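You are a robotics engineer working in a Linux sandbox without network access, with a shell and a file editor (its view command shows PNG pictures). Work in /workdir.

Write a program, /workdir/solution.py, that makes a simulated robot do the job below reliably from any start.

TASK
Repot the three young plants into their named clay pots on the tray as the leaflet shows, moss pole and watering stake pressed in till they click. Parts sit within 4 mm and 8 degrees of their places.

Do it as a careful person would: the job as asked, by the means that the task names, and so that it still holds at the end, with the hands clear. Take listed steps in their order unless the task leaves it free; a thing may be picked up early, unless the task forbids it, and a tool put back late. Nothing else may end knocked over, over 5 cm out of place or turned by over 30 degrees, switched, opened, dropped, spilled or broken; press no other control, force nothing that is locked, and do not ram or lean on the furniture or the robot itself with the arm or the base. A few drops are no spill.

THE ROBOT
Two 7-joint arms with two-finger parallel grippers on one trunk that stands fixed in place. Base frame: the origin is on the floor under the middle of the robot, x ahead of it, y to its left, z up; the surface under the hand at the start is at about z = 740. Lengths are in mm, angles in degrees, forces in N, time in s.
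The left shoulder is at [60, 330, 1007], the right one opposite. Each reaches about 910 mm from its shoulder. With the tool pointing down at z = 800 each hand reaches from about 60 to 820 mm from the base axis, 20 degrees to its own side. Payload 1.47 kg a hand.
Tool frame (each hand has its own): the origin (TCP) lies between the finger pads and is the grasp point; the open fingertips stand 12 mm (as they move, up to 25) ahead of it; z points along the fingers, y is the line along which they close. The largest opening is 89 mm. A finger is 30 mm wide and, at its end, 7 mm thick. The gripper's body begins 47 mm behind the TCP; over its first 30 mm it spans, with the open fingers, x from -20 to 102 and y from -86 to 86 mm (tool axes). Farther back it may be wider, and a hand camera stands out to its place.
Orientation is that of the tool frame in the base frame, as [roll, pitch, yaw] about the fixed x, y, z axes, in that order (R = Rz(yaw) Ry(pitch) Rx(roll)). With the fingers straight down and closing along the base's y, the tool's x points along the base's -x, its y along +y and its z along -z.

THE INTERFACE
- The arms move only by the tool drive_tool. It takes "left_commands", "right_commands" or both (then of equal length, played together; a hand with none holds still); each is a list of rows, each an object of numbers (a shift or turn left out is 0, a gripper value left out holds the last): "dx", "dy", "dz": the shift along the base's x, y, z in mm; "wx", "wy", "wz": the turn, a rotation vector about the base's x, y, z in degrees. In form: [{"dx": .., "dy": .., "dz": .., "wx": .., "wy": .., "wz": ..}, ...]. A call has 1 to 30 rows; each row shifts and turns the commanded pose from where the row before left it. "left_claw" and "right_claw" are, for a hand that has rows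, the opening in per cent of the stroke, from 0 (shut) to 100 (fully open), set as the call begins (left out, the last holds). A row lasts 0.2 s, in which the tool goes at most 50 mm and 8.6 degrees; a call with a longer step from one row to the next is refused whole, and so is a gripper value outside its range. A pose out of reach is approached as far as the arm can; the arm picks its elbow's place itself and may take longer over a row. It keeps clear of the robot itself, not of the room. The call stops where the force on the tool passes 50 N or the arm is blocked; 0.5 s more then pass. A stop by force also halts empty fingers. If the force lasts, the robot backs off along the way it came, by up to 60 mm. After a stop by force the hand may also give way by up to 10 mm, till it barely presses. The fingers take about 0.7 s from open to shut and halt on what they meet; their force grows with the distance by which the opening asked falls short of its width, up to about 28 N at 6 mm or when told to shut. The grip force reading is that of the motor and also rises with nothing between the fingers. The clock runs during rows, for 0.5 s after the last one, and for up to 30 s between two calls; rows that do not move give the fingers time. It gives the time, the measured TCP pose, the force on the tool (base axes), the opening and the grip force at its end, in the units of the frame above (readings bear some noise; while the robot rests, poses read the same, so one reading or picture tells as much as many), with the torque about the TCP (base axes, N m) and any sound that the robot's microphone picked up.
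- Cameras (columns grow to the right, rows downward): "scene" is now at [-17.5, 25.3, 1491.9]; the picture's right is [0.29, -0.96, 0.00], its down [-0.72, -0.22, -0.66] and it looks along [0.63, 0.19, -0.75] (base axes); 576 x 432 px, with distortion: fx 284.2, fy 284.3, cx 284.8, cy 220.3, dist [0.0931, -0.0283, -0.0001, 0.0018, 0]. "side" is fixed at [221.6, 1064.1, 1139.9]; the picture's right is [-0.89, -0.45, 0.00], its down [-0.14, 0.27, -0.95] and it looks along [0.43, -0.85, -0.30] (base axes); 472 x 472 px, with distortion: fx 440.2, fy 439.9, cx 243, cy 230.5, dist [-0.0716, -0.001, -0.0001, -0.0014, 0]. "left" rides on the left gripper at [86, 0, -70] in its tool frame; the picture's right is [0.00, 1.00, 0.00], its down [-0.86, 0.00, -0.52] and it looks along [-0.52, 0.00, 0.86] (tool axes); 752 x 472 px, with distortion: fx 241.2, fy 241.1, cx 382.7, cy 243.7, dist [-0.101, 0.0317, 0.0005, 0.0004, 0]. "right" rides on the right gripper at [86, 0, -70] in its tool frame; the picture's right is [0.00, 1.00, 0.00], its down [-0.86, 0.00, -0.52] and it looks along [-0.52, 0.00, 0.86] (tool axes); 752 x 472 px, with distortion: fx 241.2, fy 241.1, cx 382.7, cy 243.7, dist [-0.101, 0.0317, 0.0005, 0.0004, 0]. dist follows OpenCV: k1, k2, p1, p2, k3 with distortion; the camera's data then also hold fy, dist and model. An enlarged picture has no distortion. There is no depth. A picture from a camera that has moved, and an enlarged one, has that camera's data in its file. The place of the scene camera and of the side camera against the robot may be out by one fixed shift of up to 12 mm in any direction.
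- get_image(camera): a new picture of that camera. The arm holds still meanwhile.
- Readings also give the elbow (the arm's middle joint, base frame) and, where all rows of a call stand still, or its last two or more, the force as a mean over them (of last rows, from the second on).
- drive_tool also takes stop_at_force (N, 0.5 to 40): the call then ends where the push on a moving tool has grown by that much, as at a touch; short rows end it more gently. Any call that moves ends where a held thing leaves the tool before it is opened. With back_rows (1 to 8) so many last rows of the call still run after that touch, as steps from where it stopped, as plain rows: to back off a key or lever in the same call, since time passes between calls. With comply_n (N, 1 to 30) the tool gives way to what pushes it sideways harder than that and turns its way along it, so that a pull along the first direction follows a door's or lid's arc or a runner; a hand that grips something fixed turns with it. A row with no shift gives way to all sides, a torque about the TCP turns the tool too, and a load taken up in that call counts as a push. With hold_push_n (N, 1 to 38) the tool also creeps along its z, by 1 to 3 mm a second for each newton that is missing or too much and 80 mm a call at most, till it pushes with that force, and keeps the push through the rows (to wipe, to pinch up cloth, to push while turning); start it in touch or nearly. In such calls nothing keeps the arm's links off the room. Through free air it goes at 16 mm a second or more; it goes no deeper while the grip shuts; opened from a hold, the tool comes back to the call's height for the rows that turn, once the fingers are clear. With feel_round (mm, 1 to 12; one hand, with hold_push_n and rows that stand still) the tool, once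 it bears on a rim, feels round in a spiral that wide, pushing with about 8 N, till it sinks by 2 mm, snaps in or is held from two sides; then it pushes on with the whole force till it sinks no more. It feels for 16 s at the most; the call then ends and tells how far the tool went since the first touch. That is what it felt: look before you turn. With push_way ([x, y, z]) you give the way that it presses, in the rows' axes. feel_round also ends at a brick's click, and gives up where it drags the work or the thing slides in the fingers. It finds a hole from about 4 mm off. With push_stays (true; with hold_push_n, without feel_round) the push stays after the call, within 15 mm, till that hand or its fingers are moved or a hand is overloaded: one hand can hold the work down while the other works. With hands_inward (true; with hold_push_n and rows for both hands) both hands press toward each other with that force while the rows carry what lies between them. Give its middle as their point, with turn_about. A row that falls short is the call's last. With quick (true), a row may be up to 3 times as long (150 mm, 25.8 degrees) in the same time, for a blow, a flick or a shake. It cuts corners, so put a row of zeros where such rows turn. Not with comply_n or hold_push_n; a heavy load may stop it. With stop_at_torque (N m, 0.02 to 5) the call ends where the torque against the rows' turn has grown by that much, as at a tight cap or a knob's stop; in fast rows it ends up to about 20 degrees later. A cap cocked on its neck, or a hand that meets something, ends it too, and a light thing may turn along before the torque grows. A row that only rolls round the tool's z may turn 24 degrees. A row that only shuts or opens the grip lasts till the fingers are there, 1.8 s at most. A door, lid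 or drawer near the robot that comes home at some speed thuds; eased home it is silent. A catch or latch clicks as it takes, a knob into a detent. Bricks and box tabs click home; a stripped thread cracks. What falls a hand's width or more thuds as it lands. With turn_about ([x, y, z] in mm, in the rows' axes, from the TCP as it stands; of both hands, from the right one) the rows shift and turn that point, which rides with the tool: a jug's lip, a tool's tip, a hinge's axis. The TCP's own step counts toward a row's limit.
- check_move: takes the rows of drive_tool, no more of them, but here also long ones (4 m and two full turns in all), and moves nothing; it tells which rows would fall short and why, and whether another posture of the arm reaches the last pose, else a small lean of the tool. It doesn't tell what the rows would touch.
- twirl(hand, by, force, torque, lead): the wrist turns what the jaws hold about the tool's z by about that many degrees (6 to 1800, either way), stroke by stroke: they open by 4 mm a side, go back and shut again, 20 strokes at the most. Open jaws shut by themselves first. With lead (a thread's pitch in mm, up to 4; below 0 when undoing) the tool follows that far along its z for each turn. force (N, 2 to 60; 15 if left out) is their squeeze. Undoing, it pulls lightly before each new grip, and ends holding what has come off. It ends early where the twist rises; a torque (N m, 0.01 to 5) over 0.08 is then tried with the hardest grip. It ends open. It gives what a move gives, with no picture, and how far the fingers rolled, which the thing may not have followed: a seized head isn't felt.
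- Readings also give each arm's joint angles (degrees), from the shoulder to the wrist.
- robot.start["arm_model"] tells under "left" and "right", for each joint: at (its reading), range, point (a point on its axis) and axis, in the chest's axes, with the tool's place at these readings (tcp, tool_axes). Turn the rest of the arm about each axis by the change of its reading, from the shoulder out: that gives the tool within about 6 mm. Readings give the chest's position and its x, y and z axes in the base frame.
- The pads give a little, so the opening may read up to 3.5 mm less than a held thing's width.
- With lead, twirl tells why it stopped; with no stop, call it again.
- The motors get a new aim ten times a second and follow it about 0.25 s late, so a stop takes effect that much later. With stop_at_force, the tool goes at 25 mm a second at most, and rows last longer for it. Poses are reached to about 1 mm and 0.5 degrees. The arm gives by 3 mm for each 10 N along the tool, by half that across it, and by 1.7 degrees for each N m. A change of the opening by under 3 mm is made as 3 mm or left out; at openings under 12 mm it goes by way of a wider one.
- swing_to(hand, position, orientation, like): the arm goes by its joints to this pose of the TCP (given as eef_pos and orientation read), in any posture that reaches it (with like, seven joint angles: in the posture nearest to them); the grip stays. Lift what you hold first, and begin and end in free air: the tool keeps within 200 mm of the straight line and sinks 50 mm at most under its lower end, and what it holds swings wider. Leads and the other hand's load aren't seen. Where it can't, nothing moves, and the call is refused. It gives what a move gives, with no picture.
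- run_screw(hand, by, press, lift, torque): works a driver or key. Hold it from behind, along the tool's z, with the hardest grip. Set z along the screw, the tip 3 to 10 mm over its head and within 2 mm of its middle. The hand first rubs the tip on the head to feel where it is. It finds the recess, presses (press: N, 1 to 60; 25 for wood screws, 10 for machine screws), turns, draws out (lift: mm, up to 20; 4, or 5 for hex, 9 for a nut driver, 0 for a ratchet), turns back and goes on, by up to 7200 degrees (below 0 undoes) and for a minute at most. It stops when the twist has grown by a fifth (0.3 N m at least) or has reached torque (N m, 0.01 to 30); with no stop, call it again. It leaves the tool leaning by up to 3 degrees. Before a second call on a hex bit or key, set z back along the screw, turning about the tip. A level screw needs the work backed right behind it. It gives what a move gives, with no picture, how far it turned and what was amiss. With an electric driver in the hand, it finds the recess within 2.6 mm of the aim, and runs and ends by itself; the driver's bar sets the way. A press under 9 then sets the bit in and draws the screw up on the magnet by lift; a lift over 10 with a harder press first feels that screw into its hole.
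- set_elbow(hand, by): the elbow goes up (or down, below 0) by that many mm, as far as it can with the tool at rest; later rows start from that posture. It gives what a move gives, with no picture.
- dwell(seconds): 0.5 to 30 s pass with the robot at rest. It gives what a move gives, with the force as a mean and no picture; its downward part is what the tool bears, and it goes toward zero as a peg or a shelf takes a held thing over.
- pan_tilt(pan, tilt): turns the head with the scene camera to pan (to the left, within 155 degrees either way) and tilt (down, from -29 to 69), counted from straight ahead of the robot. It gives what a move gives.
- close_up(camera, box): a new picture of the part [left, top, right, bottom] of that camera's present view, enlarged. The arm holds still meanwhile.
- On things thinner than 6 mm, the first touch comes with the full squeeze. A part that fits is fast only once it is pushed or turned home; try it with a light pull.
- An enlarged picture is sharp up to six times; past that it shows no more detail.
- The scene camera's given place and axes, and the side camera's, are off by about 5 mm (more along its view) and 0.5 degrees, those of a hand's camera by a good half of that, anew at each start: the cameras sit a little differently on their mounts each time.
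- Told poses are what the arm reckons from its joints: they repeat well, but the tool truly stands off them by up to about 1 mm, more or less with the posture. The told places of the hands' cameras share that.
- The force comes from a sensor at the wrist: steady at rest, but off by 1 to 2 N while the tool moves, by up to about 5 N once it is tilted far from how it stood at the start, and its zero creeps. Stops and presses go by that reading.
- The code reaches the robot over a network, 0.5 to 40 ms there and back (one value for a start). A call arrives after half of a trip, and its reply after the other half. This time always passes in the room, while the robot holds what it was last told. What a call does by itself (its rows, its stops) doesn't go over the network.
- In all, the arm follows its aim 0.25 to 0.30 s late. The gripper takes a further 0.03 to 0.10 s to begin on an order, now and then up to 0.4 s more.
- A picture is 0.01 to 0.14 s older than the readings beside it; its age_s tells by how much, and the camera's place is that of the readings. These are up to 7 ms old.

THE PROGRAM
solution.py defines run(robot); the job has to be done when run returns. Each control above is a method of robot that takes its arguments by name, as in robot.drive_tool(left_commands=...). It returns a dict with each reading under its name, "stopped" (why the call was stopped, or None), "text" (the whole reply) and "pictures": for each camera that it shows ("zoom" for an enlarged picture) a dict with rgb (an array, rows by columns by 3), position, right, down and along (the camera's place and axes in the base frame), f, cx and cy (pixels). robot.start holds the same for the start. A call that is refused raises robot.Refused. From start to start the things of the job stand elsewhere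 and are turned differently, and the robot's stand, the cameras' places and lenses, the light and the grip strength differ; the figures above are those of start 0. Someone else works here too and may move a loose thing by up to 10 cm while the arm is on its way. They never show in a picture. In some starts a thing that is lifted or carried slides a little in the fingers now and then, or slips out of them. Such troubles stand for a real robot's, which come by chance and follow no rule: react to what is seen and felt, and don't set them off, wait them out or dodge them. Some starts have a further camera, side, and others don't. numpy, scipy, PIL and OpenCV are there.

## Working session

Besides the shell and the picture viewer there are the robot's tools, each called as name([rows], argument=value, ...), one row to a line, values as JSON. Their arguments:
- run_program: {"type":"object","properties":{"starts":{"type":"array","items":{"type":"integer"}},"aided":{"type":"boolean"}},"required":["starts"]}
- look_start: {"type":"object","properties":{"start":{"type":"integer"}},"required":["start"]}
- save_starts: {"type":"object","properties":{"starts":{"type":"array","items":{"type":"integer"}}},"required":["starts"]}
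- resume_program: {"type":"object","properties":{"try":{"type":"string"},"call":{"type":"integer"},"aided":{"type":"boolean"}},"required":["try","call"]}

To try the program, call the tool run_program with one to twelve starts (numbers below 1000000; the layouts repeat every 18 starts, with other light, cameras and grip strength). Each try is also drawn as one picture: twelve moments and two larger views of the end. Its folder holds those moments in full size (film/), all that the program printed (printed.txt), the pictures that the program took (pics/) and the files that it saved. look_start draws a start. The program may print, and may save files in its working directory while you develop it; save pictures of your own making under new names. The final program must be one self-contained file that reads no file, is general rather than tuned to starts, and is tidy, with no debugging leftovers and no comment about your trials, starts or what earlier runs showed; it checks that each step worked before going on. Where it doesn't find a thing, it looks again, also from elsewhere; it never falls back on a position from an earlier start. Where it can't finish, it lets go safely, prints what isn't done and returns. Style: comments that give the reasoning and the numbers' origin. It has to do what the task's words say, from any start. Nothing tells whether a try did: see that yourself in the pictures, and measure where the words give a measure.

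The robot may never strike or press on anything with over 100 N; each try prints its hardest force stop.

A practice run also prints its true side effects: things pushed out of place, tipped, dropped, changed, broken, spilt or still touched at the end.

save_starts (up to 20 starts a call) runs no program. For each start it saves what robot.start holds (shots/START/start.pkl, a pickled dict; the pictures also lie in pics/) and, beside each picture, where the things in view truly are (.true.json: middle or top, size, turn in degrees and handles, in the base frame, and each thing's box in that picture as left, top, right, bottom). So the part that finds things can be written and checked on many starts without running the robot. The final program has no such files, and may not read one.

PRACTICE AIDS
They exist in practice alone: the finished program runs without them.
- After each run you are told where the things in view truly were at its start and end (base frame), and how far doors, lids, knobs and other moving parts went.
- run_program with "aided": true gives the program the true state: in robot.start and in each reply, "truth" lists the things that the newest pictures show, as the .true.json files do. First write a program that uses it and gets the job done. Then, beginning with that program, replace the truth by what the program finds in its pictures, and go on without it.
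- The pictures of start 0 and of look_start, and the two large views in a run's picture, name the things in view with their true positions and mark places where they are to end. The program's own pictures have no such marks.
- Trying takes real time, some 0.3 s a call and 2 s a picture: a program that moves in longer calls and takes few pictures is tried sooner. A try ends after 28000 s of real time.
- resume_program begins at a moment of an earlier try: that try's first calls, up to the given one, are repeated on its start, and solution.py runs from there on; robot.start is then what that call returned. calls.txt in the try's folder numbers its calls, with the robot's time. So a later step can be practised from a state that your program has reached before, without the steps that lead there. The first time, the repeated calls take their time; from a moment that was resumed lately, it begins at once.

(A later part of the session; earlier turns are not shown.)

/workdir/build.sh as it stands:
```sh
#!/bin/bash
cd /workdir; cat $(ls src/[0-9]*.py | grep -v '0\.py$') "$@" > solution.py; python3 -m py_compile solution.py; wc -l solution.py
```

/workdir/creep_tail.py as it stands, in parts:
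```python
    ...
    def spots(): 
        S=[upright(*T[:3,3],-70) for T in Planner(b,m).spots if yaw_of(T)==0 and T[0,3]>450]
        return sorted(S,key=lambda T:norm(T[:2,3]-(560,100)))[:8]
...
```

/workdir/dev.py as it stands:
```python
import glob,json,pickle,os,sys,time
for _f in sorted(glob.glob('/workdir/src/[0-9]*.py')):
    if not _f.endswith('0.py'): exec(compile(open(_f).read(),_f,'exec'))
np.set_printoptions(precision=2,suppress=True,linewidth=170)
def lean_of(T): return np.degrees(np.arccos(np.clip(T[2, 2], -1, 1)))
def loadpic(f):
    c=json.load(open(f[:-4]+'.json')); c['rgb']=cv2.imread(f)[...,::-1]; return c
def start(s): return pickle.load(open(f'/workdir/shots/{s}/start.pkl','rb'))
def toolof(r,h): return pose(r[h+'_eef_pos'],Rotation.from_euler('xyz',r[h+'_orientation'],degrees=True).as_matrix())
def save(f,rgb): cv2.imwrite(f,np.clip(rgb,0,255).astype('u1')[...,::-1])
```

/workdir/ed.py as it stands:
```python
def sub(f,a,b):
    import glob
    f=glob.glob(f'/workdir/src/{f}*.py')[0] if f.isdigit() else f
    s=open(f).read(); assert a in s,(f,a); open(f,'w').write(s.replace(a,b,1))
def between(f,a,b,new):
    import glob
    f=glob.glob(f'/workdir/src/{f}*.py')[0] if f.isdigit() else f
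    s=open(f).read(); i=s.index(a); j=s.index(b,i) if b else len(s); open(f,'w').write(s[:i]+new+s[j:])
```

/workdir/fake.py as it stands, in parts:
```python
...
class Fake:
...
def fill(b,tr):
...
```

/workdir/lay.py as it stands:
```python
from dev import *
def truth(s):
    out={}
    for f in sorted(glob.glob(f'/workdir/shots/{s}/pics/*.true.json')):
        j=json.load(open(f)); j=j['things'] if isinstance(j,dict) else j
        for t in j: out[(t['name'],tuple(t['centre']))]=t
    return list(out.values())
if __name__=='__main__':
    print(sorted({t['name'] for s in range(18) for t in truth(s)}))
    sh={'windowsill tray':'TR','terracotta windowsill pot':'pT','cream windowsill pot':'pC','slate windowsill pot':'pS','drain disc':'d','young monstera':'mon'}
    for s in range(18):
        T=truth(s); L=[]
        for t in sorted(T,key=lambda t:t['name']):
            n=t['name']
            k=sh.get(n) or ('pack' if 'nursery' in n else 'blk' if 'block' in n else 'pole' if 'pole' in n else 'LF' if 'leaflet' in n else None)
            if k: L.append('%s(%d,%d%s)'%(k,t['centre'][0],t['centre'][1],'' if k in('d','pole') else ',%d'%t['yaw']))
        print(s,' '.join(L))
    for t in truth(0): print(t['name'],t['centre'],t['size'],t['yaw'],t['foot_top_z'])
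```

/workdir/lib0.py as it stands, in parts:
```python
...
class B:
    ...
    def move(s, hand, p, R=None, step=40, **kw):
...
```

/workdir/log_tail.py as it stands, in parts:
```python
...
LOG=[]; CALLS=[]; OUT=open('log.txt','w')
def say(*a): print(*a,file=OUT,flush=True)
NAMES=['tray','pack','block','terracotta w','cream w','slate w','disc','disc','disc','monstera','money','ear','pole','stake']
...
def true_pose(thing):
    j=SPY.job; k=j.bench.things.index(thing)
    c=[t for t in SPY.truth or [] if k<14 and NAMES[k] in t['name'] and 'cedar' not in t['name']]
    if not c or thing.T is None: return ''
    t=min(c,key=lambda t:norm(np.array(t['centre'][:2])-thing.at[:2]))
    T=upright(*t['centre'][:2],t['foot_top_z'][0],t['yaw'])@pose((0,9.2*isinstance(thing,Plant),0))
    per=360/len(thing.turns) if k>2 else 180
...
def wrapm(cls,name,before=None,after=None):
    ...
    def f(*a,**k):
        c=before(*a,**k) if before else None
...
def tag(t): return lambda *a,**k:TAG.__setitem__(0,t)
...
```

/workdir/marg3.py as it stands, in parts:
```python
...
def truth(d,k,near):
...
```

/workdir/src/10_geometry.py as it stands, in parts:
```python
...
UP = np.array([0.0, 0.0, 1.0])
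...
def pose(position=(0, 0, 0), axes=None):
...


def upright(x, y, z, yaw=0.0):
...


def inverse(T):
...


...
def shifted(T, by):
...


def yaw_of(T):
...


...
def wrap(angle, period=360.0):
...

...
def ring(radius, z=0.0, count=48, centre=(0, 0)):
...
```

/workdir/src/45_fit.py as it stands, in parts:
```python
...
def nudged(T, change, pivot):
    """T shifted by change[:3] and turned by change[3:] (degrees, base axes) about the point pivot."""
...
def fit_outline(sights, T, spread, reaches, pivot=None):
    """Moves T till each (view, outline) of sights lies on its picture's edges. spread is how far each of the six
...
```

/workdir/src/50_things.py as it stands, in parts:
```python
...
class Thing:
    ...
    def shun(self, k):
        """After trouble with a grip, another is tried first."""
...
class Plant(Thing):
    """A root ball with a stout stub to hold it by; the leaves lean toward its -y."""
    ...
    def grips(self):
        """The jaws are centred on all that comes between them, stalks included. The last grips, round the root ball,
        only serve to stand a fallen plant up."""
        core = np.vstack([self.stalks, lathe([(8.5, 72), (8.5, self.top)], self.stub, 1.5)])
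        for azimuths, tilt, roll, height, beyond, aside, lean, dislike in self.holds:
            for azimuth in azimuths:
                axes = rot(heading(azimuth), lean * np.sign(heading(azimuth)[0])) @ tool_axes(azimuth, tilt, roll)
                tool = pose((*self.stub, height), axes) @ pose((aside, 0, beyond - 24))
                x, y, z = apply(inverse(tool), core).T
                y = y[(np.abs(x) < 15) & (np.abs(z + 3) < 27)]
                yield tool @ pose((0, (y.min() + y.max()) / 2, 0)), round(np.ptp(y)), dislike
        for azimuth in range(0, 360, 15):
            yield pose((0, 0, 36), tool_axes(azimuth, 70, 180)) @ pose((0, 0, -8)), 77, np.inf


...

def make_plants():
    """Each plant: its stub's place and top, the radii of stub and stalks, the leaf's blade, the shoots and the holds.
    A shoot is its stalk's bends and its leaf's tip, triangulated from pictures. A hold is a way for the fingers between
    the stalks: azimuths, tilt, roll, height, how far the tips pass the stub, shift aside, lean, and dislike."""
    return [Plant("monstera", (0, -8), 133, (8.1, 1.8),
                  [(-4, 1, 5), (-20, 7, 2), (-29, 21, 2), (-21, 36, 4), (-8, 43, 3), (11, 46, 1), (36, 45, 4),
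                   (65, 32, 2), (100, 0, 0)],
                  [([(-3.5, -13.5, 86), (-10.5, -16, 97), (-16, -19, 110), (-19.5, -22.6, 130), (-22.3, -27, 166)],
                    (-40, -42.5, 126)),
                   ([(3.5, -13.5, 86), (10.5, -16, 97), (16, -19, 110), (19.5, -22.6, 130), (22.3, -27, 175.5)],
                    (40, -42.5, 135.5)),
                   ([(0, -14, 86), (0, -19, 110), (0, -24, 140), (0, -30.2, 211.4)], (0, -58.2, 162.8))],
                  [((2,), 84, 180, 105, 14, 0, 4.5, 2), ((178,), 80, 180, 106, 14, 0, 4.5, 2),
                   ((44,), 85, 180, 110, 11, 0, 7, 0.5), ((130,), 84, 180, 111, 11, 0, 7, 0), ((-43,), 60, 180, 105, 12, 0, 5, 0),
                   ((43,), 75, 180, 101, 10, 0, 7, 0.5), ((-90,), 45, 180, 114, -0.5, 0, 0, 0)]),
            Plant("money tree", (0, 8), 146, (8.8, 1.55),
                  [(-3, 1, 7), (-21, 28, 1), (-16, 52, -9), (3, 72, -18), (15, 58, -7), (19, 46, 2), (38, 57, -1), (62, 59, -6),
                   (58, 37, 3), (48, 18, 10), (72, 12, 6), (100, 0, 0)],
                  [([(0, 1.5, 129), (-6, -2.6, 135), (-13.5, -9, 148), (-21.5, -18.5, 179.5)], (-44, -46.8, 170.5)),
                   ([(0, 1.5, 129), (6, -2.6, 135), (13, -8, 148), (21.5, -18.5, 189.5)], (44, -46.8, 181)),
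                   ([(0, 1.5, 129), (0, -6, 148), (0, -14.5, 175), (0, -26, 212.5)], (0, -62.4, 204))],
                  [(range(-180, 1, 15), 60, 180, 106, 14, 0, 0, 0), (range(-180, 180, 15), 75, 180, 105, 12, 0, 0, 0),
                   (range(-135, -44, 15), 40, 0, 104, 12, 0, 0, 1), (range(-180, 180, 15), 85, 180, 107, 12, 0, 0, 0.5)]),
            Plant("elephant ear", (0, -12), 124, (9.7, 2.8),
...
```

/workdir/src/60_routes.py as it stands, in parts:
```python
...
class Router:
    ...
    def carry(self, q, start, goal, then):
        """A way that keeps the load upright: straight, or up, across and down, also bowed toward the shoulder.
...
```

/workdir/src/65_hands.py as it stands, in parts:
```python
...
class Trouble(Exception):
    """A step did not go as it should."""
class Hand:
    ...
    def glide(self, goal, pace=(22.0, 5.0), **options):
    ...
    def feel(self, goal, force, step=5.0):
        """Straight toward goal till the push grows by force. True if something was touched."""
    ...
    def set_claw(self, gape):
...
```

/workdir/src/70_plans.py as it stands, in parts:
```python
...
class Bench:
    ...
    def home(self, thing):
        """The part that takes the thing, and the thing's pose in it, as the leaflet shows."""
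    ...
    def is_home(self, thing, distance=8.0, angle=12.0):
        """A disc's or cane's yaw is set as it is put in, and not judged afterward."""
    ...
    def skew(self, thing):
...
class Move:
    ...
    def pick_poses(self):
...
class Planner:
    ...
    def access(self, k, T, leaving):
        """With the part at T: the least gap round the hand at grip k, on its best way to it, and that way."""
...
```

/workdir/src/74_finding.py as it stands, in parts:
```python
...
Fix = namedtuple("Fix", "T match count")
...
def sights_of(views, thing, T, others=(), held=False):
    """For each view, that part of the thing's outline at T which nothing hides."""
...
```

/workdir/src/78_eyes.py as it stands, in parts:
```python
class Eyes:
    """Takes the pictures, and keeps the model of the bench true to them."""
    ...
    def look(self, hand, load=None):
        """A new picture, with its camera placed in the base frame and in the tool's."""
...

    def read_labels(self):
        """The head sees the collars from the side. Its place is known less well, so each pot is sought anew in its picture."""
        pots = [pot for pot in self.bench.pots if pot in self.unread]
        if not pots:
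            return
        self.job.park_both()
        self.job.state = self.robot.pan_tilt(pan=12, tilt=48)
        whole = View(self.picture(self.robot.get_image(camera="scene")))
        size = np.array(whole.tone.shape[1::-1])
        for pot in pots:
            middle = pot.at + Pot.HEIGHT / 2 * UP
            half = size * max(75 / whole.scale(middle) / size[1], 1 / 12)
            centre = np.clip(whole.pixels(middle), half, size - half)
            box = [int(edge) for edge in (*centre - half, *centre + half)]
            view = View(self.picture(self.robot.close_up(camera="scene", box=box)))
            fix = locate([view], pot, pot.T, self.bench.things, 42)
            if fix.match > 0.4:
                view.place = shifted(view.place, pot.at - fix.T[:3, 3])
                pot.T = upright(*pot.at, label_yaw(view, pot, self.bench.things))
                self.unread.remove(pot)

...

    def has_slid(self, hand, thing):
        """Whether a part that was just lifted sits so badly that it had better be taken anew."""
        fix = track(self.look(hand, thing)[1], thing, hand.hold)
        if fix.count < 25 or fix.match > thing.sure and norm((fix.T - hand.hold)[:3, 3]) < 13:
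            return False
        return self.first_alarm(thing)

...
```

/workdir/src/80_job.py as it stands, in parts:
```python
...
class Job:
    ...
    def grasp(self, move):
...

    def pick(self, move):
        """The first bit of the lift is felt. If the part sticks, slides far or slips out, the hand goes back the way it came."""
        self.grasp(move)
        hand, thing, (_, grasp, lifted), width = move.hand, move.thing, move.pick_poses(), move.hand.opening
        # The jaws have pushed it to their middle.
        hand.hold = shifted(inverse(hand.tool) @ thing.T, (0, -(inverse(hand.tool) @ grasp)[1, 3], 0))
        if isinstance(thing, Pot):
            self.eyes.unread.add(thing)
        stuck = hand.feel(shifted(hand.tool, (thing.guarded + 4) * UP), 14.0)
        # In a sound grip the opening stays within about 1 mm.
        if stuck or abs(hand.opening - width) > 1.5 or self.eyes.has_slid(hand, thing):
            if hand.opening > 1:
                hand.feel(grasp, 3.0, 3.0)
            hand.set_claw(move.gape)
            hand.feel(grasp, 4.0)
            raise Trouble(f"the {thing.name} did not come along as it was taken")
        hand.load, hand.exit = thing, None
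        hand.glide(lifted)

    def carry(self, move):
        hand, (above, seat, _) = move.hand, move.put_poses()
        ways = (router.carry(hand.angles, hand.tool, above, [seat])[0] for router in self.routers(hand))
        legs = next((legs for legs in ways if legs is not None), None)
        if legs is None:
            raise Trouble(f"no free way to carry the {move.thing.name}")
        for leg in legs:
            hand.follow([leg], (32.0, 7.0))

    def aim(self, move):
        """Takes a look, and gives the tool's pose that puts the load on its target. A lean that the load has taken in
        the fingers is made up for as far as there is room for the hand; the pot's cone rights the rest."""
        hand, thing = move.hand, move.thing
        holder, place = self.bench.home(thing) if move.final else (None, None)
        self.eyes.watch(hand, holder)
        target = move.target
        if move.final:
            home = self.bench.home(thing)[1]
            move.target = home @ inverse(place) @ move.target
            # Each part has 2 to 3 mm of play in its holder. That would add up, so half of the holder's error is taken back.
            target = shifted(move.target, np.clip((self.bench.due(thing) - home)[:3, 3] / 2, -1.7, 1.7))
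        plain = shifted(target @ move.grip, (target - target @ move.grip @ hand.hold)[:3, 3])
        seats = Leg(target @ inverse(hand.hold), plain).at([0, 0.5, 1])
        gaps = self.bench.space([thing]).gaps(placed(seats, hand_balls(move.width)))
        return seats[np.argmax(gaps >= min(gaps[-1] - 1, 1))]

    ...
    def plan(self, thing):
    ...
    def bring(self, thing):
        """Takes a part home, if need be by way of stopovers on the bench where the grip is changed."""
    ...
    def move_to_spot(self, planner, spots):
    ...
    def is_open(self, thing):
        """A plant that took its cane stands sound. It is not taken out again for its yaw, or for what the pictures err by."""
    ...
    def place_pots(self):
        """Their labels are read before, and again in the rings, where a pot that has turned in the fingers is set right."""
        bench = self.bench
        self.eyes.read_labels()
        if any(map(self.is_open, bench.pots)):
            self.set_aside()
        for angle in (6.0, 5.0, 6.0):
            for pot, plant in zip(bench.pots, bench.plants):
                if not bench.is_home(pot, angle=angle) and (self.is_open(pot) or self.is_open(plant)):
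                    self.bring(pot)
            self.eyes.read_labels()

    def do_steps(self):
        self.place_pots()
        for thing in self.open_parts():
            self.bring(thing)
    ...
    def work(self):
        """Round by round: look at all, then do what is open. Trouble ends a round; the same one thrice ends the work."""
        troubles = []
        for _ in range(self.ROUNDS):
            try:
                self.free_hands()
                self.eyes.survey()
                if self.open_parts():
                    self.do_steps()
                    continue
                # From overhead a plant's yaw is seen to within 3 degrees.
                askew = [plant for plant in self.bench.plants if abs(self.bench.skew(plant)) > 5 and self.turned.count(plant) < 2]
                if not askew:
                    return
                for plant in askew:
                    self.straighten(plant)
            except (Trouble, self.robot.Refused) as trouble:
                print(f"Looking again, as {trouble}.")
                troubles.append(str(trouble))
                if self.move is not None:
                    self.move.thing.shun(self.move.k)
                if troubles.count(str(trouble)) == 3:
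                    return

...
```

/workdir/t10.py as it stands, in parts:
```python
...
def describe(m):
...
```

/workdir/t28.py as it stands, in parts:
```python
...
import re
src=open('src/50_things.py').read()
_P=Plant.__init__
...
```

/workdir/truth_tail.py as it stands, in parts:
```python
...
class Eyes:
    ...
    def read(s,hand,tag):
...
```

```bash
cd /workdir && grep -n -A14 -- '--- moss pole' runs/045_start86/log.txt | cut -c1-200 | head -40; cat ed.py t10.py t63.py t70.py t77.py | cut -c1-220; grep -h 'SLID!' runs/0[34]*/log.txt | cut -c1-120 | tail -30
```

```text
135:--- moss pole left az -45 tilt 45  final c315 t656
136-    entry p83 moss pole ev 112 moved [ 6.  -9.7] y0 err [ 8 -9  0] y0
137-    grasp p84 moss pole ev 109 moved [-6.9  7.4] y-0 err [ 1 -1  0] y0
138-    lift p85 SLID! m 0.88/129 [ 5.  -1.  12.7] [ 0. -3. -0.]
139-    feel 3.0 stop short [ 0.5 -0.5 44.6] F [ 0.1  1.1 -0.2] c328
140-   HEARD ['heard: thud'] 329
141-!!! TROUBLE the moss pole did not come along as it was taken c330 t684
142-=== survey c332 t688
143-!!! TROUBLE not to be found: moss pole c360 t746
144-=== survey c360 t746
145-!!! TROUBLE not to be found: moss pole c388 t832
146-=== survey c388 t832
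147-!!! TROUBLE not to be found: moss pole c416 t918
148-END c418 t953 cpu 299
def sub(f,a,b):
    import glob
    f=glob.glob(f'/workdir/src/{f}*.py')[0] if f.isdigit() else f
    s=open(f).read(); assert a in s,(f,a); open(f,'w').write(s.replace(a,b,1))
def between(f,a,b,new):
    import glob
    f=glob.glob(f'/workdir/src/{f}*.py')[0] if f.isdigit() else f
    s=open(f).read(); i=s.index(a); j=s.index(b,i) if b else len(s); open(f,'w').write(s[:i]+new+s[j:])
from fake import *
import dev
G=dev.Job.__init__.__globals__
def describe(m):
    z=m.grip[:3,2]; return '%s%d/%d'%(m.hand.name[0].upper(),round(bearing(z)),round(np.degrees(np.arccos(-z[2]))))
class FakeSurvey:
    def __init__(s,b,v): s.b=b; s.views=v; s.old={t:t.T for t in b.things}
    def missing(s):
        if s.b.tray.T is None: fill(s.b,truth(N))
        s.seen={t:t.T for t in s.b.things}
        if s.b.is_home(s.b.canes[1]) and not DONE:
            DONE.append(1)
            for p in s.b.plants: s.seen[p]=p.T@upright(0,0,0,7)
        return []
DONE=[]
_g=Job.straighten
def st(s,p):
    _g(s,p); print(' turn',p.name[:4],describe(s.move) if abs(s.bench.skew(p))<1 else 'FAILED',end=';')
Job.straighten=st
G['Survey']=FakeSurvey
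Eyes.look=lambda s,h:(None,None); Eyes.has_slid=Eyes.find=Eyes.watch=lambda *a:None
def rl(s):
    if s.unread: s.job.park_both(); s.unread.clear()
Eyes.read_labels=rl
Hand.opening=property(lambda h:h.gape if h.gape else h.rig.move.width)
_feel=Hand.feel
def feel(h,goal,force,step=5.):
    if 1<step<=3 and h.load is not None:
        if step==3 and not h.load.drop*h.rig.move.final: goal=shifted(goal,9*UP)
        if step==3: _feel(h,goal,force,step)
        else: h.clicked=True
        return True
    return _feel(h,goal,force,step)
Hand.feel=feel
_put=Job.put
def put(s,move):
    t=move.thing; print(' ',t.name[:4],describe(move),'' if move.final else 'STOP',end=';'); _put(s,move)
Job.put=put
if __name__=='__main__':
  for N in map(int,sys.argv[1:]):
    DONE.clear(); print('start',N,end=''); T0=time.process_time(); f=Fake(N); run(f); print('   cpu',round(time.process_time()-T0),'t',round(f.t),flush=True)
from dev import *
def load(run): return pickle.load(open(glob.glob(f'runs/{run}/data.pkl')[0],'rb'))
def setup(D,i):
    d=D['data'][i]; b=Bench()
    for t,T in zip(b.things,d['belief']): t.T=T
    h=d['cam']; mount=true_mount(D['start']['pictures'][h]); tool=toolof(d['state'],h); balls=hand_balls(round(d['state'][h+'_opening']))
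    return d,b,View(d['pic'],tool@mount,placed(tool,balls)[0]),tool
def marks(view,outline,T):
    pixels,_,normal=edge_normals(view,T,outline); gap=np.clip(1.2/view.scale(T[:3,3]),1.5,3.0)
    ch=view.colours(pixels-gap*normal)-view.colours(pixels+gap*normal)
    return pixels,np.clip((contrast(ch,outline[:,9:])-.04)/.1,0,1)
if __name__=='__main__':
    ims=[]
    for a in sys.argv[1:]:
        run,i=a.split(':'); D=load(run); d,b,view,tool=setup(D,int(i)); t=b.things[d['thing']]
        T=t.T; ld=d['load'][d['cam']=='right']
        if d['tag']=='lift': T=tool@ld[1]
        fix=locate([view],t,T,b.things,6,10); im=np.ascontiguousarray(d['pic']['rgb']).copy()
        print(a,'%.2f'%fix.match,fix.count,(fix.T-T)[:3,3].round(1),'plain %.2f'%match(sights_of([view],t,T,b.things),T))
        (v,o),=sights_of([view],t,T,b.things); px,m=marks(v,o,T)
        for p,k in zip(px,m): cv2.circle(im,tuple(int(x) for x in p),2,(0,255,255) if k>.5 else (255,0,0),-1)
        ims.append(im)
    while len(ims)%2: ims.append(ims[0]*0)
    save('a.png',np.vstack([np.hstack(ims[k:k+2]) for k in range(0,len(ims),2)]))
from t63 import *
def raw(run,n):
    f=glob.glob(f'runs/{run}/pics/{n:03d}_*.png')[0]; h='left' if 'left' in f else 'right'
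    p=loadpic(f); mount=true_mount(loadpic(f'runs/{run}/pics/000_{h}.png')); tool=View(p).place@inverse(MOUNT)
    return p,mount,tool
def wide(view,thing,hold):
    sights=sights_of([view],thing,hold,held=True); fixes=[]
    for tx in (-8,-4,0,4,8):
      for ty in (-12,-8,-4,0,4,8,12):
        for tz in (-12,-8,-4,0,4,8):
          T=nudged(hold,np.array([0,0,0,tx,ty,tz],float),np.zeros(3))
          T,m=fit_outline(sights,T,(5,1,5,3,3,3),(5.,3.,1.5),np.zeros(3)); fixes.append((m,T))
    T=max(fixes,key=lambda f:f[0])[1]
    for _ in range(2): T,m=fit_outline(sights_of([view],thing,T,held=True),T,(2,.5,2,1.5,1.5,1.5),(2.,1.2),np.zeros(3))
    return m,T
def desc(hold,T): return 'shift@tcp %s turn %s'%((T@inverse(hold))[:3,3].round(1),turn_between(hold,T).round(1))
if __name__=='__main__':
  b=Bench(); th=b.plants[0]; G,W,_=th.grip_table()
  for run,ns,k in (('044_start78',(375,379,382),4),('044_start82',(441,446,448),4)):
    hold=inverse(G[k]); h=hold
    for n in ns:
        p,mount,tool=raw(run,n); v=View(p,mount,hand_balls(W[k]))
        f=track(v,th,h); m,T=wide(v,th,hold)
        print(run,n,'track %.2f/%d'%(f.match,f.count),desc(hold,f.T),'| wide %.2f'%m,desc(hold,T))
        if f.match>th.sure and n!=ns[0]: h=f.T
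  th=b.plants[1]
  for n in (297,315,336,357):
    p,mount,tool=raw('044_start82',n); v=View(p,tool@mount,placed(tool,hand_balls(48))[0])
    f=locate([v],th,upright(720,230,757,-90),[],15,20); T,m=fit_outline(sights_of([v],th,f.T),f.T,(5,5,8,5,5,5),(6,4,2,1.5))
    print(n,'%.2f'%f.match,f.T[:3,3],yaw_of(f.T).round(),'free %.2f'%m,T[:3,3],yaw_of(T).round(),lean_of(T).round(1))
from t10 import *
f=Fake(0); j=Job(f); b=j.bench; fill(b,truth(0))
for t in (*b.pots,*b.discs,*b.plants[1:]): t.T=b.home(t)[1]
m=b.plants[0]; home=b.home(m)[1]; b.leaflet.T=shifted(b.leaflet.T,(100,0,0))
P=Planner(b,m); core=np.vstack([m.stalks,lathe([(8.5,72),(8.5,m.top)],m.stub,1.5)])
def ev(az,tilt,h,beyond,lean,aside=0):
    m.holds=[((az,),tilt,180,h,beyond,aside,lean,0)]; g,w,_=next(m.grips()); P.grips=np.array([g]); P.widths=np.array([w],float); P.known={}
    Q=apply(inverse(g),core); i=np.flatnonzero((abs(Q[:,0])<15)&(abs(Q[:,2]+3)<27)); a,c=Q[i[Q[i,1].argmin()]],Q[i[Q[i,1].argmax()]]
    return min(P.access(0,home,True)[0],P.access(0,home,False)[0]),w,c[2]-a[2]
if __name__=='__main__':
  for az in map(int,sys.argv[1:]):
    for lean in (7,10,13):
        R=[(*ev(az,t,h,be,lean),t,h,be) for t in (76,80,85,89) for h in (107,110,113,116) for be in (9,13)]
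        R.sort(reverse=True); print(az,lean,' | '.join('gap %.1f w%d dz %.1f t%d h%d b%d'%r for r in R[:3]),flush=True)
    lift p74 SLID! m 0.24/143 [-0.2  2.5  2.2] [-1.  1. -1.]
    lift p79 SLID! m 0.09/208 [-3.2  9.7 -0.7] [-1. -0. -5.]
    lift p85 SLID! m 0.21/203 [-2.2  1.6 -1.7] [-1.  2. -0.]
    lift p91 SLID! m 0.24/242 [0.3 1.5 0.3] [-1.  0. -0.]
    lift p81 SLID! m 0.39/303 [ 2.6  1.  22.5] [-0. 10. -0.]
    lift p87 SLID! m 0.45/301 [ 2.5  0.6 22.4] [ 0. 11. -0.]
    lift p93 SLID! m 0.40/302 [ 3.2  0.5 19.1] [ 0.  9. -0.]
    lift p99 SLID! m 0.38/303 [ 3.   1.2 19.1] [ 0.  8. -1.]
    lift p52 SLID! m 0.36/116 [ 1.4 -0.2 -0.3] [1. 3. 1.]
    lift p69 SLID! m 0.19/115 [ 0.2  1.2 -3.3] [ 2. -2. -1.]
    lift p86 SLID! m 0.39/121 [ 1.8  0.6 -0.1] [1. 4. 2.]
    lift p14 SLID! m 0.42/134 [-1.   0.9  1. ] [ 0. -0.  0.]
    lift p57 SLID! m 0.38/160 [ 0.2  2.4 -2.4] [-1. -1. -1.]
    lift p62 SLID! m 0.41/150 [ 3.1 -0.6  3.3] [ 1.  2. -0.]
    lift p62 SLID! m 0.37/157 [-12.8  -0.3   5.1] [-2.  0.  0.]
    lift p57 SLID! m 0.40/116 [-9.8 -1.7 13.5] [1. 2. 0.]
    lift p85 SLID! m 0.88/129 [ 5.  -1.  12.7] [ 0. -3. -0.]
    lift p74 SLID! m 0.79/181 [ -2.1   4.3 -14.1] [ -4. -17.  -3.]
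```

```bash
cd /workdir && cp -r src src_old10 && cat > e16.py <<'EOF'
from ed import *
between('80','    def pick(self, move):','    def carry(self, move):','''    def pick(self, move):
        """The first bit of the lift is felt. If the part sticks, slides far or slips out, the hand goes back the way it came.
        A cane would then miss its hole, so it stays in hand, to be put back by sight."""
        self.grasp(move)
        hand, thing, (_, grasp, lifted), width = move.hand, move.thing, move.pick_poses(), move.hand.opening
        # The jaws have pushed it to their middle.
        hand.hold = shifted(inverse(hand.tool) @ thing.T, (0, -(inverse(hand.tool) @ grasp)[1, 3], 0))
        if isinstance(thing, Pot):
            self.eyes.unread.add(thing)
        stuck = hand.feel(shifted(hand.tool, (thing.guarded + 4) * UP), 14.0)
        # In a sound grip the opening stays within about 1 mm.
        sound = not (stuck or abs(hand.opening - width) > 1.5 or self.eyes.has_slid(hand, thing))
        if sound or isinstance(thing, Cane) and not stuck and hand.opening > 1:
            hand.load, hand.exit = thing, None
        else:
            if hand.opening > 1:
                hand.feel(grasp, 3.0, 3.0)
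            hand.set_claw(move.gape)
            hand.feel(grasp, 4.0)
        if not sound:
            raise Trouble(f"the {thing.name} did not come along as it was taken")
        hand.glide(lifted)

''')
sub('80','''            if move.final:
                break
        if not self.bench.is_home(thing):''','''            if move.final and not (isinstance(thing, Pot) and self.eyes.is_perched(move.hand, thing)):
                break
        if not self.bench.is_home(thing):''')
sub('80','''                if self.move is not None:
                    self.move.thing.shun(self.move.k)
''','''                if self.move is not None:
                    self.move.thing.shun(self.move.k)
                    self.eyes.doubt_label(self.move.thing)
''')
sub('78','''    def has_slid(self, hand, thing):''','''    def is_perched(self, hand, pot):
        """A pot that has landed on the edge of its ring leans by 6 degrees, with its foot 4 mm aside and as much higher."""
        def fitted(T):
            for reaches in ((5, 3, 2), (2, 1.5)):
                T, share = fit_outline(sights_of([view], pot, T, self.bench.things), T, (4, 4, 0.5, 0.3, 0.3, 0), reaches)
            return Fix(T, share, None)

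        view, seated = self.look(hand)[0], upright(*self.bench.home(pot)[1][:3, 3], yaw_of(pot.T))
        fixes = [fitted(nudged(seated, np.r_[4 * (way + UP), 6.3 * np.cross(way, UP)], seated[:3, 3])) for way in ring(1, 0, 8)]
        best = max(fixes, key=lambda fix: fix.match)
        perched = best.match > max(fitted(seated).match + 0.1, pot.sure)
        pot.T = best.T if perched else pot.T
        return perched

    def has_slid(self, hand, thing):''')
sub('78','''    def read_labels(self):''','''    def doubt_label(self, thing):
        """A plant that did not go in smoothly may have turned its pot."""
        if thing in self.bench.plants:
            self.unread.add(self.bench.home(thing)[0])

    def read_labels(self):''')
EOF
python3 e16.py; sed -n 1,102p src/10_geometry.py | grep -n -A6 'def ring\|def is_fallen\|def yaw_of'; cat src/60_routes.py | sed -n 95,191p
```

```text
61:def yaw_of(T):
62-    return np.degrees(np.arctan2(T[1, 0] - T[0, 1], T[0, 0] + T[1, 1]))
63-
64-
65:def is_fallen(T):
66-    return T[2, 2] < 0.5
67-
68-
69-def turn_between(A, B):
70-    """Rotation vector (degrees, base axes) that takes the axes of A to those of B."""
71-    return Rotation.from_matrix(B[:3, :3] @ A[:3, :3].T).as_rotvec(degrees=True)
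--
100:def ring(radius, z=0.0, count=48, centre=(0, 0)):
101-    a = np.arange(count) * 2 * np.pi / count
102-    return np.c_[centre[0] + radius * np.cos(a), centre[1] + radius * np.sin(a), np.full(count, float(z))]
        part counts by that share."""
        self.ends = [(T[:3, 3], min(self.space.gaps(placed(T, self.balls))[0] - 1.5, 4.0) - 4 * self.ease, (1, 1, upward))
                     for T in poses]

    def trace(self, q, legs):
        """The arm's angles after the legs, or None if it can't follow them."""
        for leg in legs:
            trail = self.kinematics.follow(q, leg.steps())
            if trail is None or not self.kinematics.allows(trail[2], 240 - 60 * self.ease).all():
                return None
            if self.kinematics.margin(trail[0]).min() < 6 - 15 * self.ease:
                return None
            if np.any(self.space.gaps(arm_balls(leg.steps(), *trail[1:])) < 6 - 10 * self.ease):
                return None
            q = trail[0][-1]
        return q

    def clear(self, legs):
        tools = np.concatenate([leg.steps() for leg in legs])
        need = np.full(len(tools), 15 - 9 * self.ease)
        for position, gap, shares in self.ends:
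            need = np.minimum(need, gap + 0.15 * np.linalg.norm((tools[:, :3, 3] - position) * shares, axis=1))
        return all(np.all(self.space.gaps(placed(tools[part], self.balls)) >= need[part])
                   for part in (slice(len(tools) // 2, len(tools) // 2 + 1), slice(None, None, 5), slice(None)))

    def inward(self, T, by):
        return shifted(T, by * unit((self.kinematics.shoulder - T[:3, 3]) * (1, 1, 0)))

    def climbs(self, q, start):
        """Ways from start up into free air, the plainest first, each with the angles at its top. They must not
        thread between leaves, which could hook on the hand."""
        self.set_ends([start], 0.8 * (1 - self.ease))
        if start[2, 3] > self.HIGH - 5:
            yield [], q
        for back, rise in ((0, 0), (0, 60), (50, 0), (0, 130), (50, 60), (100, 0), (100, 100)):
            knee = shifted(start @ pose((0, 0, -back)), rise * UP)
            for pull in (0, 70, 140, 220, -70):
                top = self.inward(shifted(knee, max(self.HIGH - knee[2, 3], 10) * UP), pull)
                legs = chain_of([start, knee, top] if back or rise else [start, top])
                end = self.trace(q, legs) if top[0, 3] > 230 and self.clear(legs) else None
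                if end is not None:
                    yield legs, end

    def descents(self, poses):
        """Ways down from free air through the poses, found backward from a good posture at the last one:
        (angles at the top, legs to the first pose, angles at the last)."""
        onward = chain_of(poses)
        for posture in self.kinematics.postures(poses[-1]):
            q = self.trace(posture, reversed_legs(onward))
            for legs, top in self.climbs(q, poses[0]) if q is not None else ():
                end = self.trace(top, reversed_legs(legs) + onward)
                if end is not None:
                    yield top, reversed_legs(legs), end
                    break

    def carry(self, q, start, goal, then):
        """A way that keeps the load upright: straight, or up, across and down, also bowed toward the shoulder.
        From its end the arm has to be able to follow the poses in then. Gives the legs and the angles after those."""
        self.set_ends([start, goal], 0)
        heights = max(start[2, 3], goal[2, 3]) + np.array([0, 40, 80, 125, 175, 230, 290])
        for whole in level_legs(start, goal):
            routes, failures = [], 0
            for height in heights:
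                a, b = (shifted(T, (height - T[2, 3]) * UP) for T in (start, goal))
                for bow in (0, 80, 160, -70):
                    middle = self.inward(whole.at([0.5])[0], bow)
                    middle[2, 3] = height
                    routes += [[start, first, middle, last, goal] for first in (start, a) for last in (goal, b)]
            routes = np.array(routes)
            routes = routes[np.isfinite(self.kinematics.best(routes[:, 1:4], 12.0)[-1][:, int(q[5] < 0)]).reshape(-1, 3).all(1)]
            spans = np.linalg.norm(np.diff(routes[..., :3, 3], axis=1), axis=-1)
            for k in np.argsort((spans + 30 * (spans > 0.5)).sum(1)):
                legs = [leg for leg in chain_of(routes[k], True) if leg.length > 0.5 or leg.angle > 0.2]
                if failures < 5 and (not legs or self.clear(legs)):
                    end = self.trace(q, legs + chain_of([goal, *then]))
                    if end is not None:
                        return legs, end
                    failures += 1
        return None, None

    def swings(self, start, goal):
        """Ways between two postures in free air, as the postures to swing to in turn. The joints move evenly, if need
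        be by way of a more upright arm; each stretch is so short that the robot has no cause to seek its own way."""
        for upright_share in (0, 0.25, 0.5, 0.75):
            middle = (start + goal) / 2 * (1 - upright_share * np.array([0, 1, 0, 1, 0, 0, 0]))
            path = np.vstack([np.linspace(start, middle, 21), np.linspace(middle, goal, 21)[1:]])
            tools, points, axes = (np.array(part) for part in zip(*map(self.kinematics.chain, path)))
            links = arm_balls(tools, points[:, 3], points[:, 4], axes[:, 4])
            if min(self.space.gaps(placed(tools, self.balls))[3:-3].min() - 30, self.space.gaps(links)[3:-3].min() - 15) < 0:
                continue
            tips, stops = tools[:, :3, 3], [0]
            while stops[-1] < 40:
                i = stops[-1]
                stops.append(next(j for j in range(20 if upright_share and i < 20 else 40, i, -1)
                                  if np.linalg.norm(tips[i:j + 1] - np.linspace(tips[i], tips[j], j - i + 1), axis=1).max() < 170
                                  and tips[i:j + 1, 2].min() > min(tips[i, 2], tips[j, 2]) - 40))
            yield path[stops[1:]]
```

```bash
cd /workdir && cat > e17.py <<'EOF'
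from ed import *
sub('80','''                if not bench.is_home(pot, angle=angle) and (self.is_open(pot) or self.is_open(plant)):
                    self.bring(pot)
''','''                if not bench.is_home(pot, angle=angle) and (self.is_open(pot) or self.is_open(plant)):
                    # The fingers find no room between a root ball and its pot.
                    if bench.is_home(plant, 30, 180):
                        planner = Planner(bench, plant)
                        self.move_to_spot(planner, planner.spots[::2])
                    self.bring(pot)
''')
EOF
python3 e17.py && ./build.sh && cat dev.py fake.py | cut -c1-200 | head -90
cat > t81.py <<'EOF'
from t10 import *
OLD=make_plants()[0].holds
NEW=[((2,), 84, 180, 105, 14, 0, 4.5, 0),((3,),77,180,105,14,0,7,0.5),((3,),70,180,100,13,0,7,0.5), ((178,), 80, 180, 106, 14, 0, 4.5, 0),
     ((51,), 89, 180, 113, 10, 0, 10, 3), ((130,), 84, 180, 111, 11, 0, 7, 3), ((-43,), 60, 180, 105, 12, 0, 5, 0),
     ((43,), 75, 180, 101, 10, 0, 7, 5), ((-90,), 45, 180, 114, -0.5, 0, 0, 0)]
def chain_for(N,holds):
    f=Fake(N); j=Job(f); b=j.bench; fill(b,truth(N))
    for t in (*b.pots,*b.discs,*b.plants[1:]): t.T=b.home(t)[1]
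    m=b.plants[0]; m.holds=holds; m.table=None
    t0=time.time(); ms=j.plan(m)
    return ' '.join(describe(x)+'(%.0f)'%Planner(b,m).access(x.k,x.target,True)[0] for x in ms)+' %.0fs'%(time.time()-t0)
if __name__=='__main__':
  for N in range(int(sys.argv[1]),18,2): print(N,'%-42s'%chain_for(N,OLD),'|',chain_for(N,NEW),flush=True)
EOF
(python3 t81.py 0 > o1 2>&1 & python3 t81.py 1 > o2 2>&1; wait); cat o1 o2 | sort -n | cut -c1-150
```

```text
2276 solution.py
import glob,json,pickle,os,sys,time
for _f in sorted(glob.glob('/workdir/src/[0-9]*.py')):
    if not _f.endswith('0.py'): exec(compile(open(_f).read(),_f,'exec'))
np.set_printoptions(precision=2,suppress=True,linewidth=170)
def lean_of(T): return np.degrees(np.arccos(np.clip(T[2, 2], -1, 1)))
def loadpic(f):
    c=json.load(open(f[:-4]+'.json')); c['rgb']=cv2.imread(f)[...,::-1]; return c
def start(s): return pickle.load(open(f'/workdir/shots/{s}/start.pkl','rb'))
def toolof(r,h): return pose(r[h+'_eef_pos'],Rotation.from_euler('xyz',r[h+'_orientation'],degrees=True).as_matrix())
def save(f,rgb): cv2.imwrite(f,np.clip(rgb,0,255).astype('u1')[...,::-1])
from dev import *
from lay import truth
class Refused(Exception): pass
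LEAF=None
class Fake:
    Refused=Refused
    def __init__(s,n):
        s.start=start(n); s.st={k:v for k,v in s.start.items() if k!='pictures'}; s.t=0
        s.kin={h:Kinematics(s.start['arm_model'][h],np.array(s.start['chest position'])) for h in('left','right')}
    def drive_tool(s,**k):
        for h in s.kin:
            if h+'_commands' not in k: continue
            T=toolof(s.st,h); q=np.array(s.st[h+'_joint angles']); assert 1<=len(k[h+'_commands'])<=30
            for r in k[h+'_commands']:
                d=np.array([r.get(a,0) for a in('dx','dy','dz','wx','wy','wz')]); assert norm(d[:3])<=50 and norm(d[3:])<=8.6,d
                N=pose(T[:3,3]+d[:3],Rotation.from_rotvec(d[3:],degrees=True).as_matrix()@T[:3,:3]); s.t+=max(.2,norm(d[:3])/25 if 'stop_at_force' in k else 0)
                tr=s.kin[h].follow(q,Leg(T,N).steps())
                if tr is None: print('   FAKE: fell short'); break
                q=tr[0][-1]; T=N; s.st[h+'_elbow']=tr[1][-1]
            s.st[h+'_eef_pos']=T[:3,3]; s.st[h+'_orientation']=Rotation.from_matrix(T[:3,:3]).as_euler('xyz',degrees=True); s.st[h+'_joint angles']=q
            if h+'_claw' in k: s.st[h+'_opening']=k[h+'_claw']*.888
        s.t+=.5; s.st['stopped']=None; s.st['text']='heard: snap'; s.st['t']=s.t; return dict(s.st)
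def fill(b,tr):
    g=lambda n:[t for t in tr if n in t['name']]
    P=lambda t,yaw=None:upright(*t['centre'][:2],t['foot_top_z'][0],t['yaw'] if yaw is None else yaw)
    t=g('tray')[0]; b.tray.T=P(t,wrap(t['yaw']+90,180)-90)
    for p in b.pots: p.T=P(g(p.name.split()[0]+' windowsill')[0])
    for d,t in zip(b.discs,g('disc')): d.T=P(t)
    for p in b.plants:
        t=g(p.name)[0]; p.T=P(t)@pose((0,9.2,0))
    b.pack.T=upright(*b.plants[1].at[:2],740,yaw_of(b.plants[1].T))
    pole,stake=b.canes; pole.T=P(g('pole')[0]); stake.T=P(g('stake')[0]); b.block.T=upright(*(pole.at+stake.at)[:2]/2,740,bearing(pole.at-stake.at))
    Ts=sorted((d.T for d in b.discs),key=lambda T:-T[1,3])
    for d,T in zip(b.discs,Ts): d.T=T
    b.leaflet.T=upright(LEAF[0],LEAF[1],740,LEAF[2]) if LEAF else upright(b.tray.at[0]+105,b.tray.at[1]+150,740,-90)
def _swing(s,hand,position,orientation,like):
    s.st[hand+'_eef_pos']=np.array(position); s.st[hand+'_orientation']=np.array(orientation); s.st[hand+'_joint angles']=np.array(like); s.t+=3; s.st['t']=s.t; s.st['stopped']=None; return dict(s.st)
Fake.swing_to=_swing
Fake.pan_tilt=lambda s,**k:dict(s.st)
0 R45/75(5) L-90/45(7) L45/85(4) 15s         | R6/70(5) L6/70(3) 3s
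1 R-40/60(7) L-40/60(7) L2/84(3) 41s         | R-40/60(7) L6/70(3) 16s
2 R45/85(9) L-90/45(7) L45/85(4) 15s         | R6/70(5) L5/77(5) 5s
3 R45/75(2) L-90/45(7) L45/85(4) 48s         | R6/70(5) L5/77(5) 3s
4 R45/85(9) L45/85(9) L2/84(3) 26s           | R45/75(5) L5/77(6) L2/84(3) 23s
5 R45/75(5) L-90/45(5) L45/85(4) 18s         | R5/77(6) L5/77(5) 4s
6 R45/75(5) L45/85(4) 20s                    | L5/77(6) L-40/60(7) L2/84(3) 41s
7 R45/75(5) L-90/45(6) L45/85(4) 27s         | R5/77(6) L-90/45(7) L5/77(5) 14s
8 R45/85(9) L-90/45(7) L45/85(4) 51s         | R5/77(6) L-40/60(7) L5/77(5) 45s
9 R45/75(5) L45/85(4) 8s                     | R45/75(5) L-40/60(7) L5/77(5) 52s
10 R45/75(5) L-90/45(7) L45/85(4) 15s         | R6/70(5) L6/70(3) 3s
11 R45/85(9) L-90/45(7) L45/85(4) 41s         | R6/70(5) L5/77(5) 3s
12 R45/75(5) L45/75(5) L2/84(3) 35s           | L5/77(6) L-40/60(7) L2/84(3) 29s
13 R45/75(3) R177/80(14) L45/85(4) 49s        | R5/77(6) L-40/60(7) L6/70(3) 62s
14 R45/85(8) L-90/45(7) L45/85(4) 46s         | R-40/60(7) R-90/45(7) L51/89(3) 10s
15 R45/75(5) L45/85(4) 18s                    | R6/70(5) L6/70(3) 3s
16 R45/75(5) L45/75(5) L2/84(3) 49s           | R6/70(5) L-40/60(7) L6/70(3) 13s
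17 R45/75(5) L-90/45(7) L45/85(4) 14s         | R-40/60(7) L-40/60(7) L5/77(5) 9s
```

```bash
cd /workdir && cat > e18.py <<'EOF'
from ed import *
between('50','''                  [((2,), 84, 180, 105, 14, 0, 4.5, 2)''','''            Plant("money tree"''','''                  [((2,), 84, 180, 105, 14, 0, 4.5, 0), ((3,), 77, 180, 105, 14, 0, 7, 0.5), ((3,), 70, 180, 100, 13, 0, 7, 0.5),
                   ((178,), 80, 180, 106, 14, 0, 4.5, 0), ((-43,), 60, 180, 105, 12, 0, 5, 0), ((-90,), 45, 180, 114, -0.5, 0, 0, 0),
                   ((51,), 89, 180, 113, 10, 0, 10, 3), ((130,), 84, 180, 111, 11, 0, 7, 3), ((43,), 75, 180, 101, 10, 0, 7, 5)]),
''')
sub('50','''the stalks: azimuths, tilt, roll, height, how far the tips pass the stub, shift aside, lean, and dislike."""''','''the stalks: azimuths, tilt, roll, height, how far the tips pass the stub, lean, and dislike. Between the stub and a single
    stalk a plant can swivel, so such holds are disliked."""''')
import re
s=open('src/50_things.py').read()
i=s.index('def make_plants')
head,tail=s[:i],s[i:]
tail,n=re.subn(r'(\((?:\(-?\d+,\)|range\([^)]*\)), \d+, \d+, \d+, [-\d.]+), 0, ([\d.]+, [\d.]+\))',r'\1, \2',tail); print(n)
head=head.replace('height, beyond, aside, lean, dislike in self.holds','height, beyond, lean, dislike in self.holds').replace('pose((aside, 0, beyond - 24))','pose((0, 0, beyond - 24))')
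open('src/50_things.py','w').write(head+tail)
EOF
python3 e18.py && sed -n '/^def make_plants/,$p' src/50_things.py | grep -n '180\|, 0, 1' | cut -c1-170
cat > t82.py <<'EOF'
from t10 import *
import t10
# a pot with a disc (and a plant) in it that is askew
for N in map(int,sys.argv[1:]):
  for k in range(3):
    for plant in (0,1):
        f=Fake(N); j=Job(f); b=j.bench; fill(b,truth(N))
        for t in (*b.pots,*b.discs,*b.plants[k+1-plant:]): t.T=b.home(t)[1]
        b.pots[k].T=b.pots[k].T@upright(0,0,0,17); print(N,k,plant,end=' '); t0=time.time()
        Eyes.is_perched=lambda *a:False
        try: j.place_pots()
        except Trouble as e: print('TROUBLE',e,end='')
        print(round(b.skew(b.pots[k])),'%.0fs'%(time.time()-t0),flush=True)
EOF
sed -i 's/^Eyes.look=lambda s,h:(None,None); /Eyes.look=lambda s,h:(None,None); Eyes.is_perched=lambda *a:False; /' t10.py
(python3 t82.py 0 > o1 2>&1 & python3 t82.py 7 > o2 2>&1; wait); cat o1 o2 | cut -c1-150
```

```text
20
14:                  [((2,), 84, 180, 105, 14, 4.5, 0), ((3,), 77, 180, 105, 14, 7, 0.5), ((3,), 70, 180, 100, 13, 7, 0.5),
15:                   ((178,), 80, 180, 106, 14, 4.5, 0), ((-43,), 60, 180, 105, 12, 5, 0), ((-90,), 45, 180, 114, -0.5, 0, 0),
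16:                   ((51,), 89, 180, 113, 10, 10, 3), ((130,), 84, 180, 111, 11, 7, 3), ((43,), 75, 180, 101, 10, 7, 5)]),
23:                  [(range(-180, 1, 15), 60, 180, 106, 14, 0, 0), (range(-180, 180, 15), 75, 180, 105, 12, 0, 0),
24:                   (range(-135, -44, 15), 40, 0, 104, 12, 0, 1), (range(-180, 180, 15), 85, 180, 107, 12, 0, 0.5)]),
31:                  [((-81,), 30, 0, 102, 13, 0, 0.5), ((-81,), 45, 0, 104, 11, 0, 0),
32:                   ((-81,), 60, 180, 105, 11, 0, 0), ((-81,), 75, 180, 106, 10, 0, 0),
33:                   ((-22,), 72, 180, 108, 13, 4.5, 0.5), ((-3,), 77, 180, 108, 15, 4.5, 0.5),
34:                   ((99,), 85, 180, 104, 13, 0, 12)])]
0 0 0   terr L30/10 ;0 3s
0 0 1   mons L6/70 STOP;  terr L30/10 ;0 9s
0 1 0   crea L30/10 ;0 7s
0 1 1   mone L45/75 STOP;  crea L30/10 ;0 11s
0 2 0   slat L30/10 ;0 5s
0 2 1   elep L-81/60 STOP;  slat L30/10 ;0 7s
7 0 0   terr L0/10 ;0 4s
7 0 1   mons L2/84 STOP;  terr L0/10 ;0 8s
7 1 0   crea L30/10 ;0 5s
7 1 1   mone L45/75 STOP;  crea L30/10 ;0 9s
7 2 0   slat R135/10 ;0 7s
7 2 1   elep L-81/60 STOP;  slat L60/10 ;0 7s
```

```bash
cd /workdir && cat > lab_tail.py <<'EOF'

wrapm(Eyes,'is_perched',tag('perch'),lambda r,c,e,h,p:say('    perched p%d'%(len(LOG)-1),r,true_pose(p)))
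_withdraw=Job.withdraw
def withdraw(j):
    _withdraw(j); b=j.bench; old=[p.T for p in b.pots]; j.eyes.unread=set(b.pots); j.eyes.read_labels()
    tr=[[t for t in (SPY.truth or []) if NAMES[3+k] in t['name']] for k in range(3)]
    say('ENDLABEL',[round(wrap(yaw_of(p.T)-yaw_of(T),180)) for p,T in zip(b.pots,old)],[true_pose(p) for p in b.pots],len(j.eyes.unread))
    for p,T in zip(b.pots,old): p.T=T
Job.withdraw=withdraw
EOF
./build.sh log_tail.py lab_tail.py
```

```text
2357 solution.py
```

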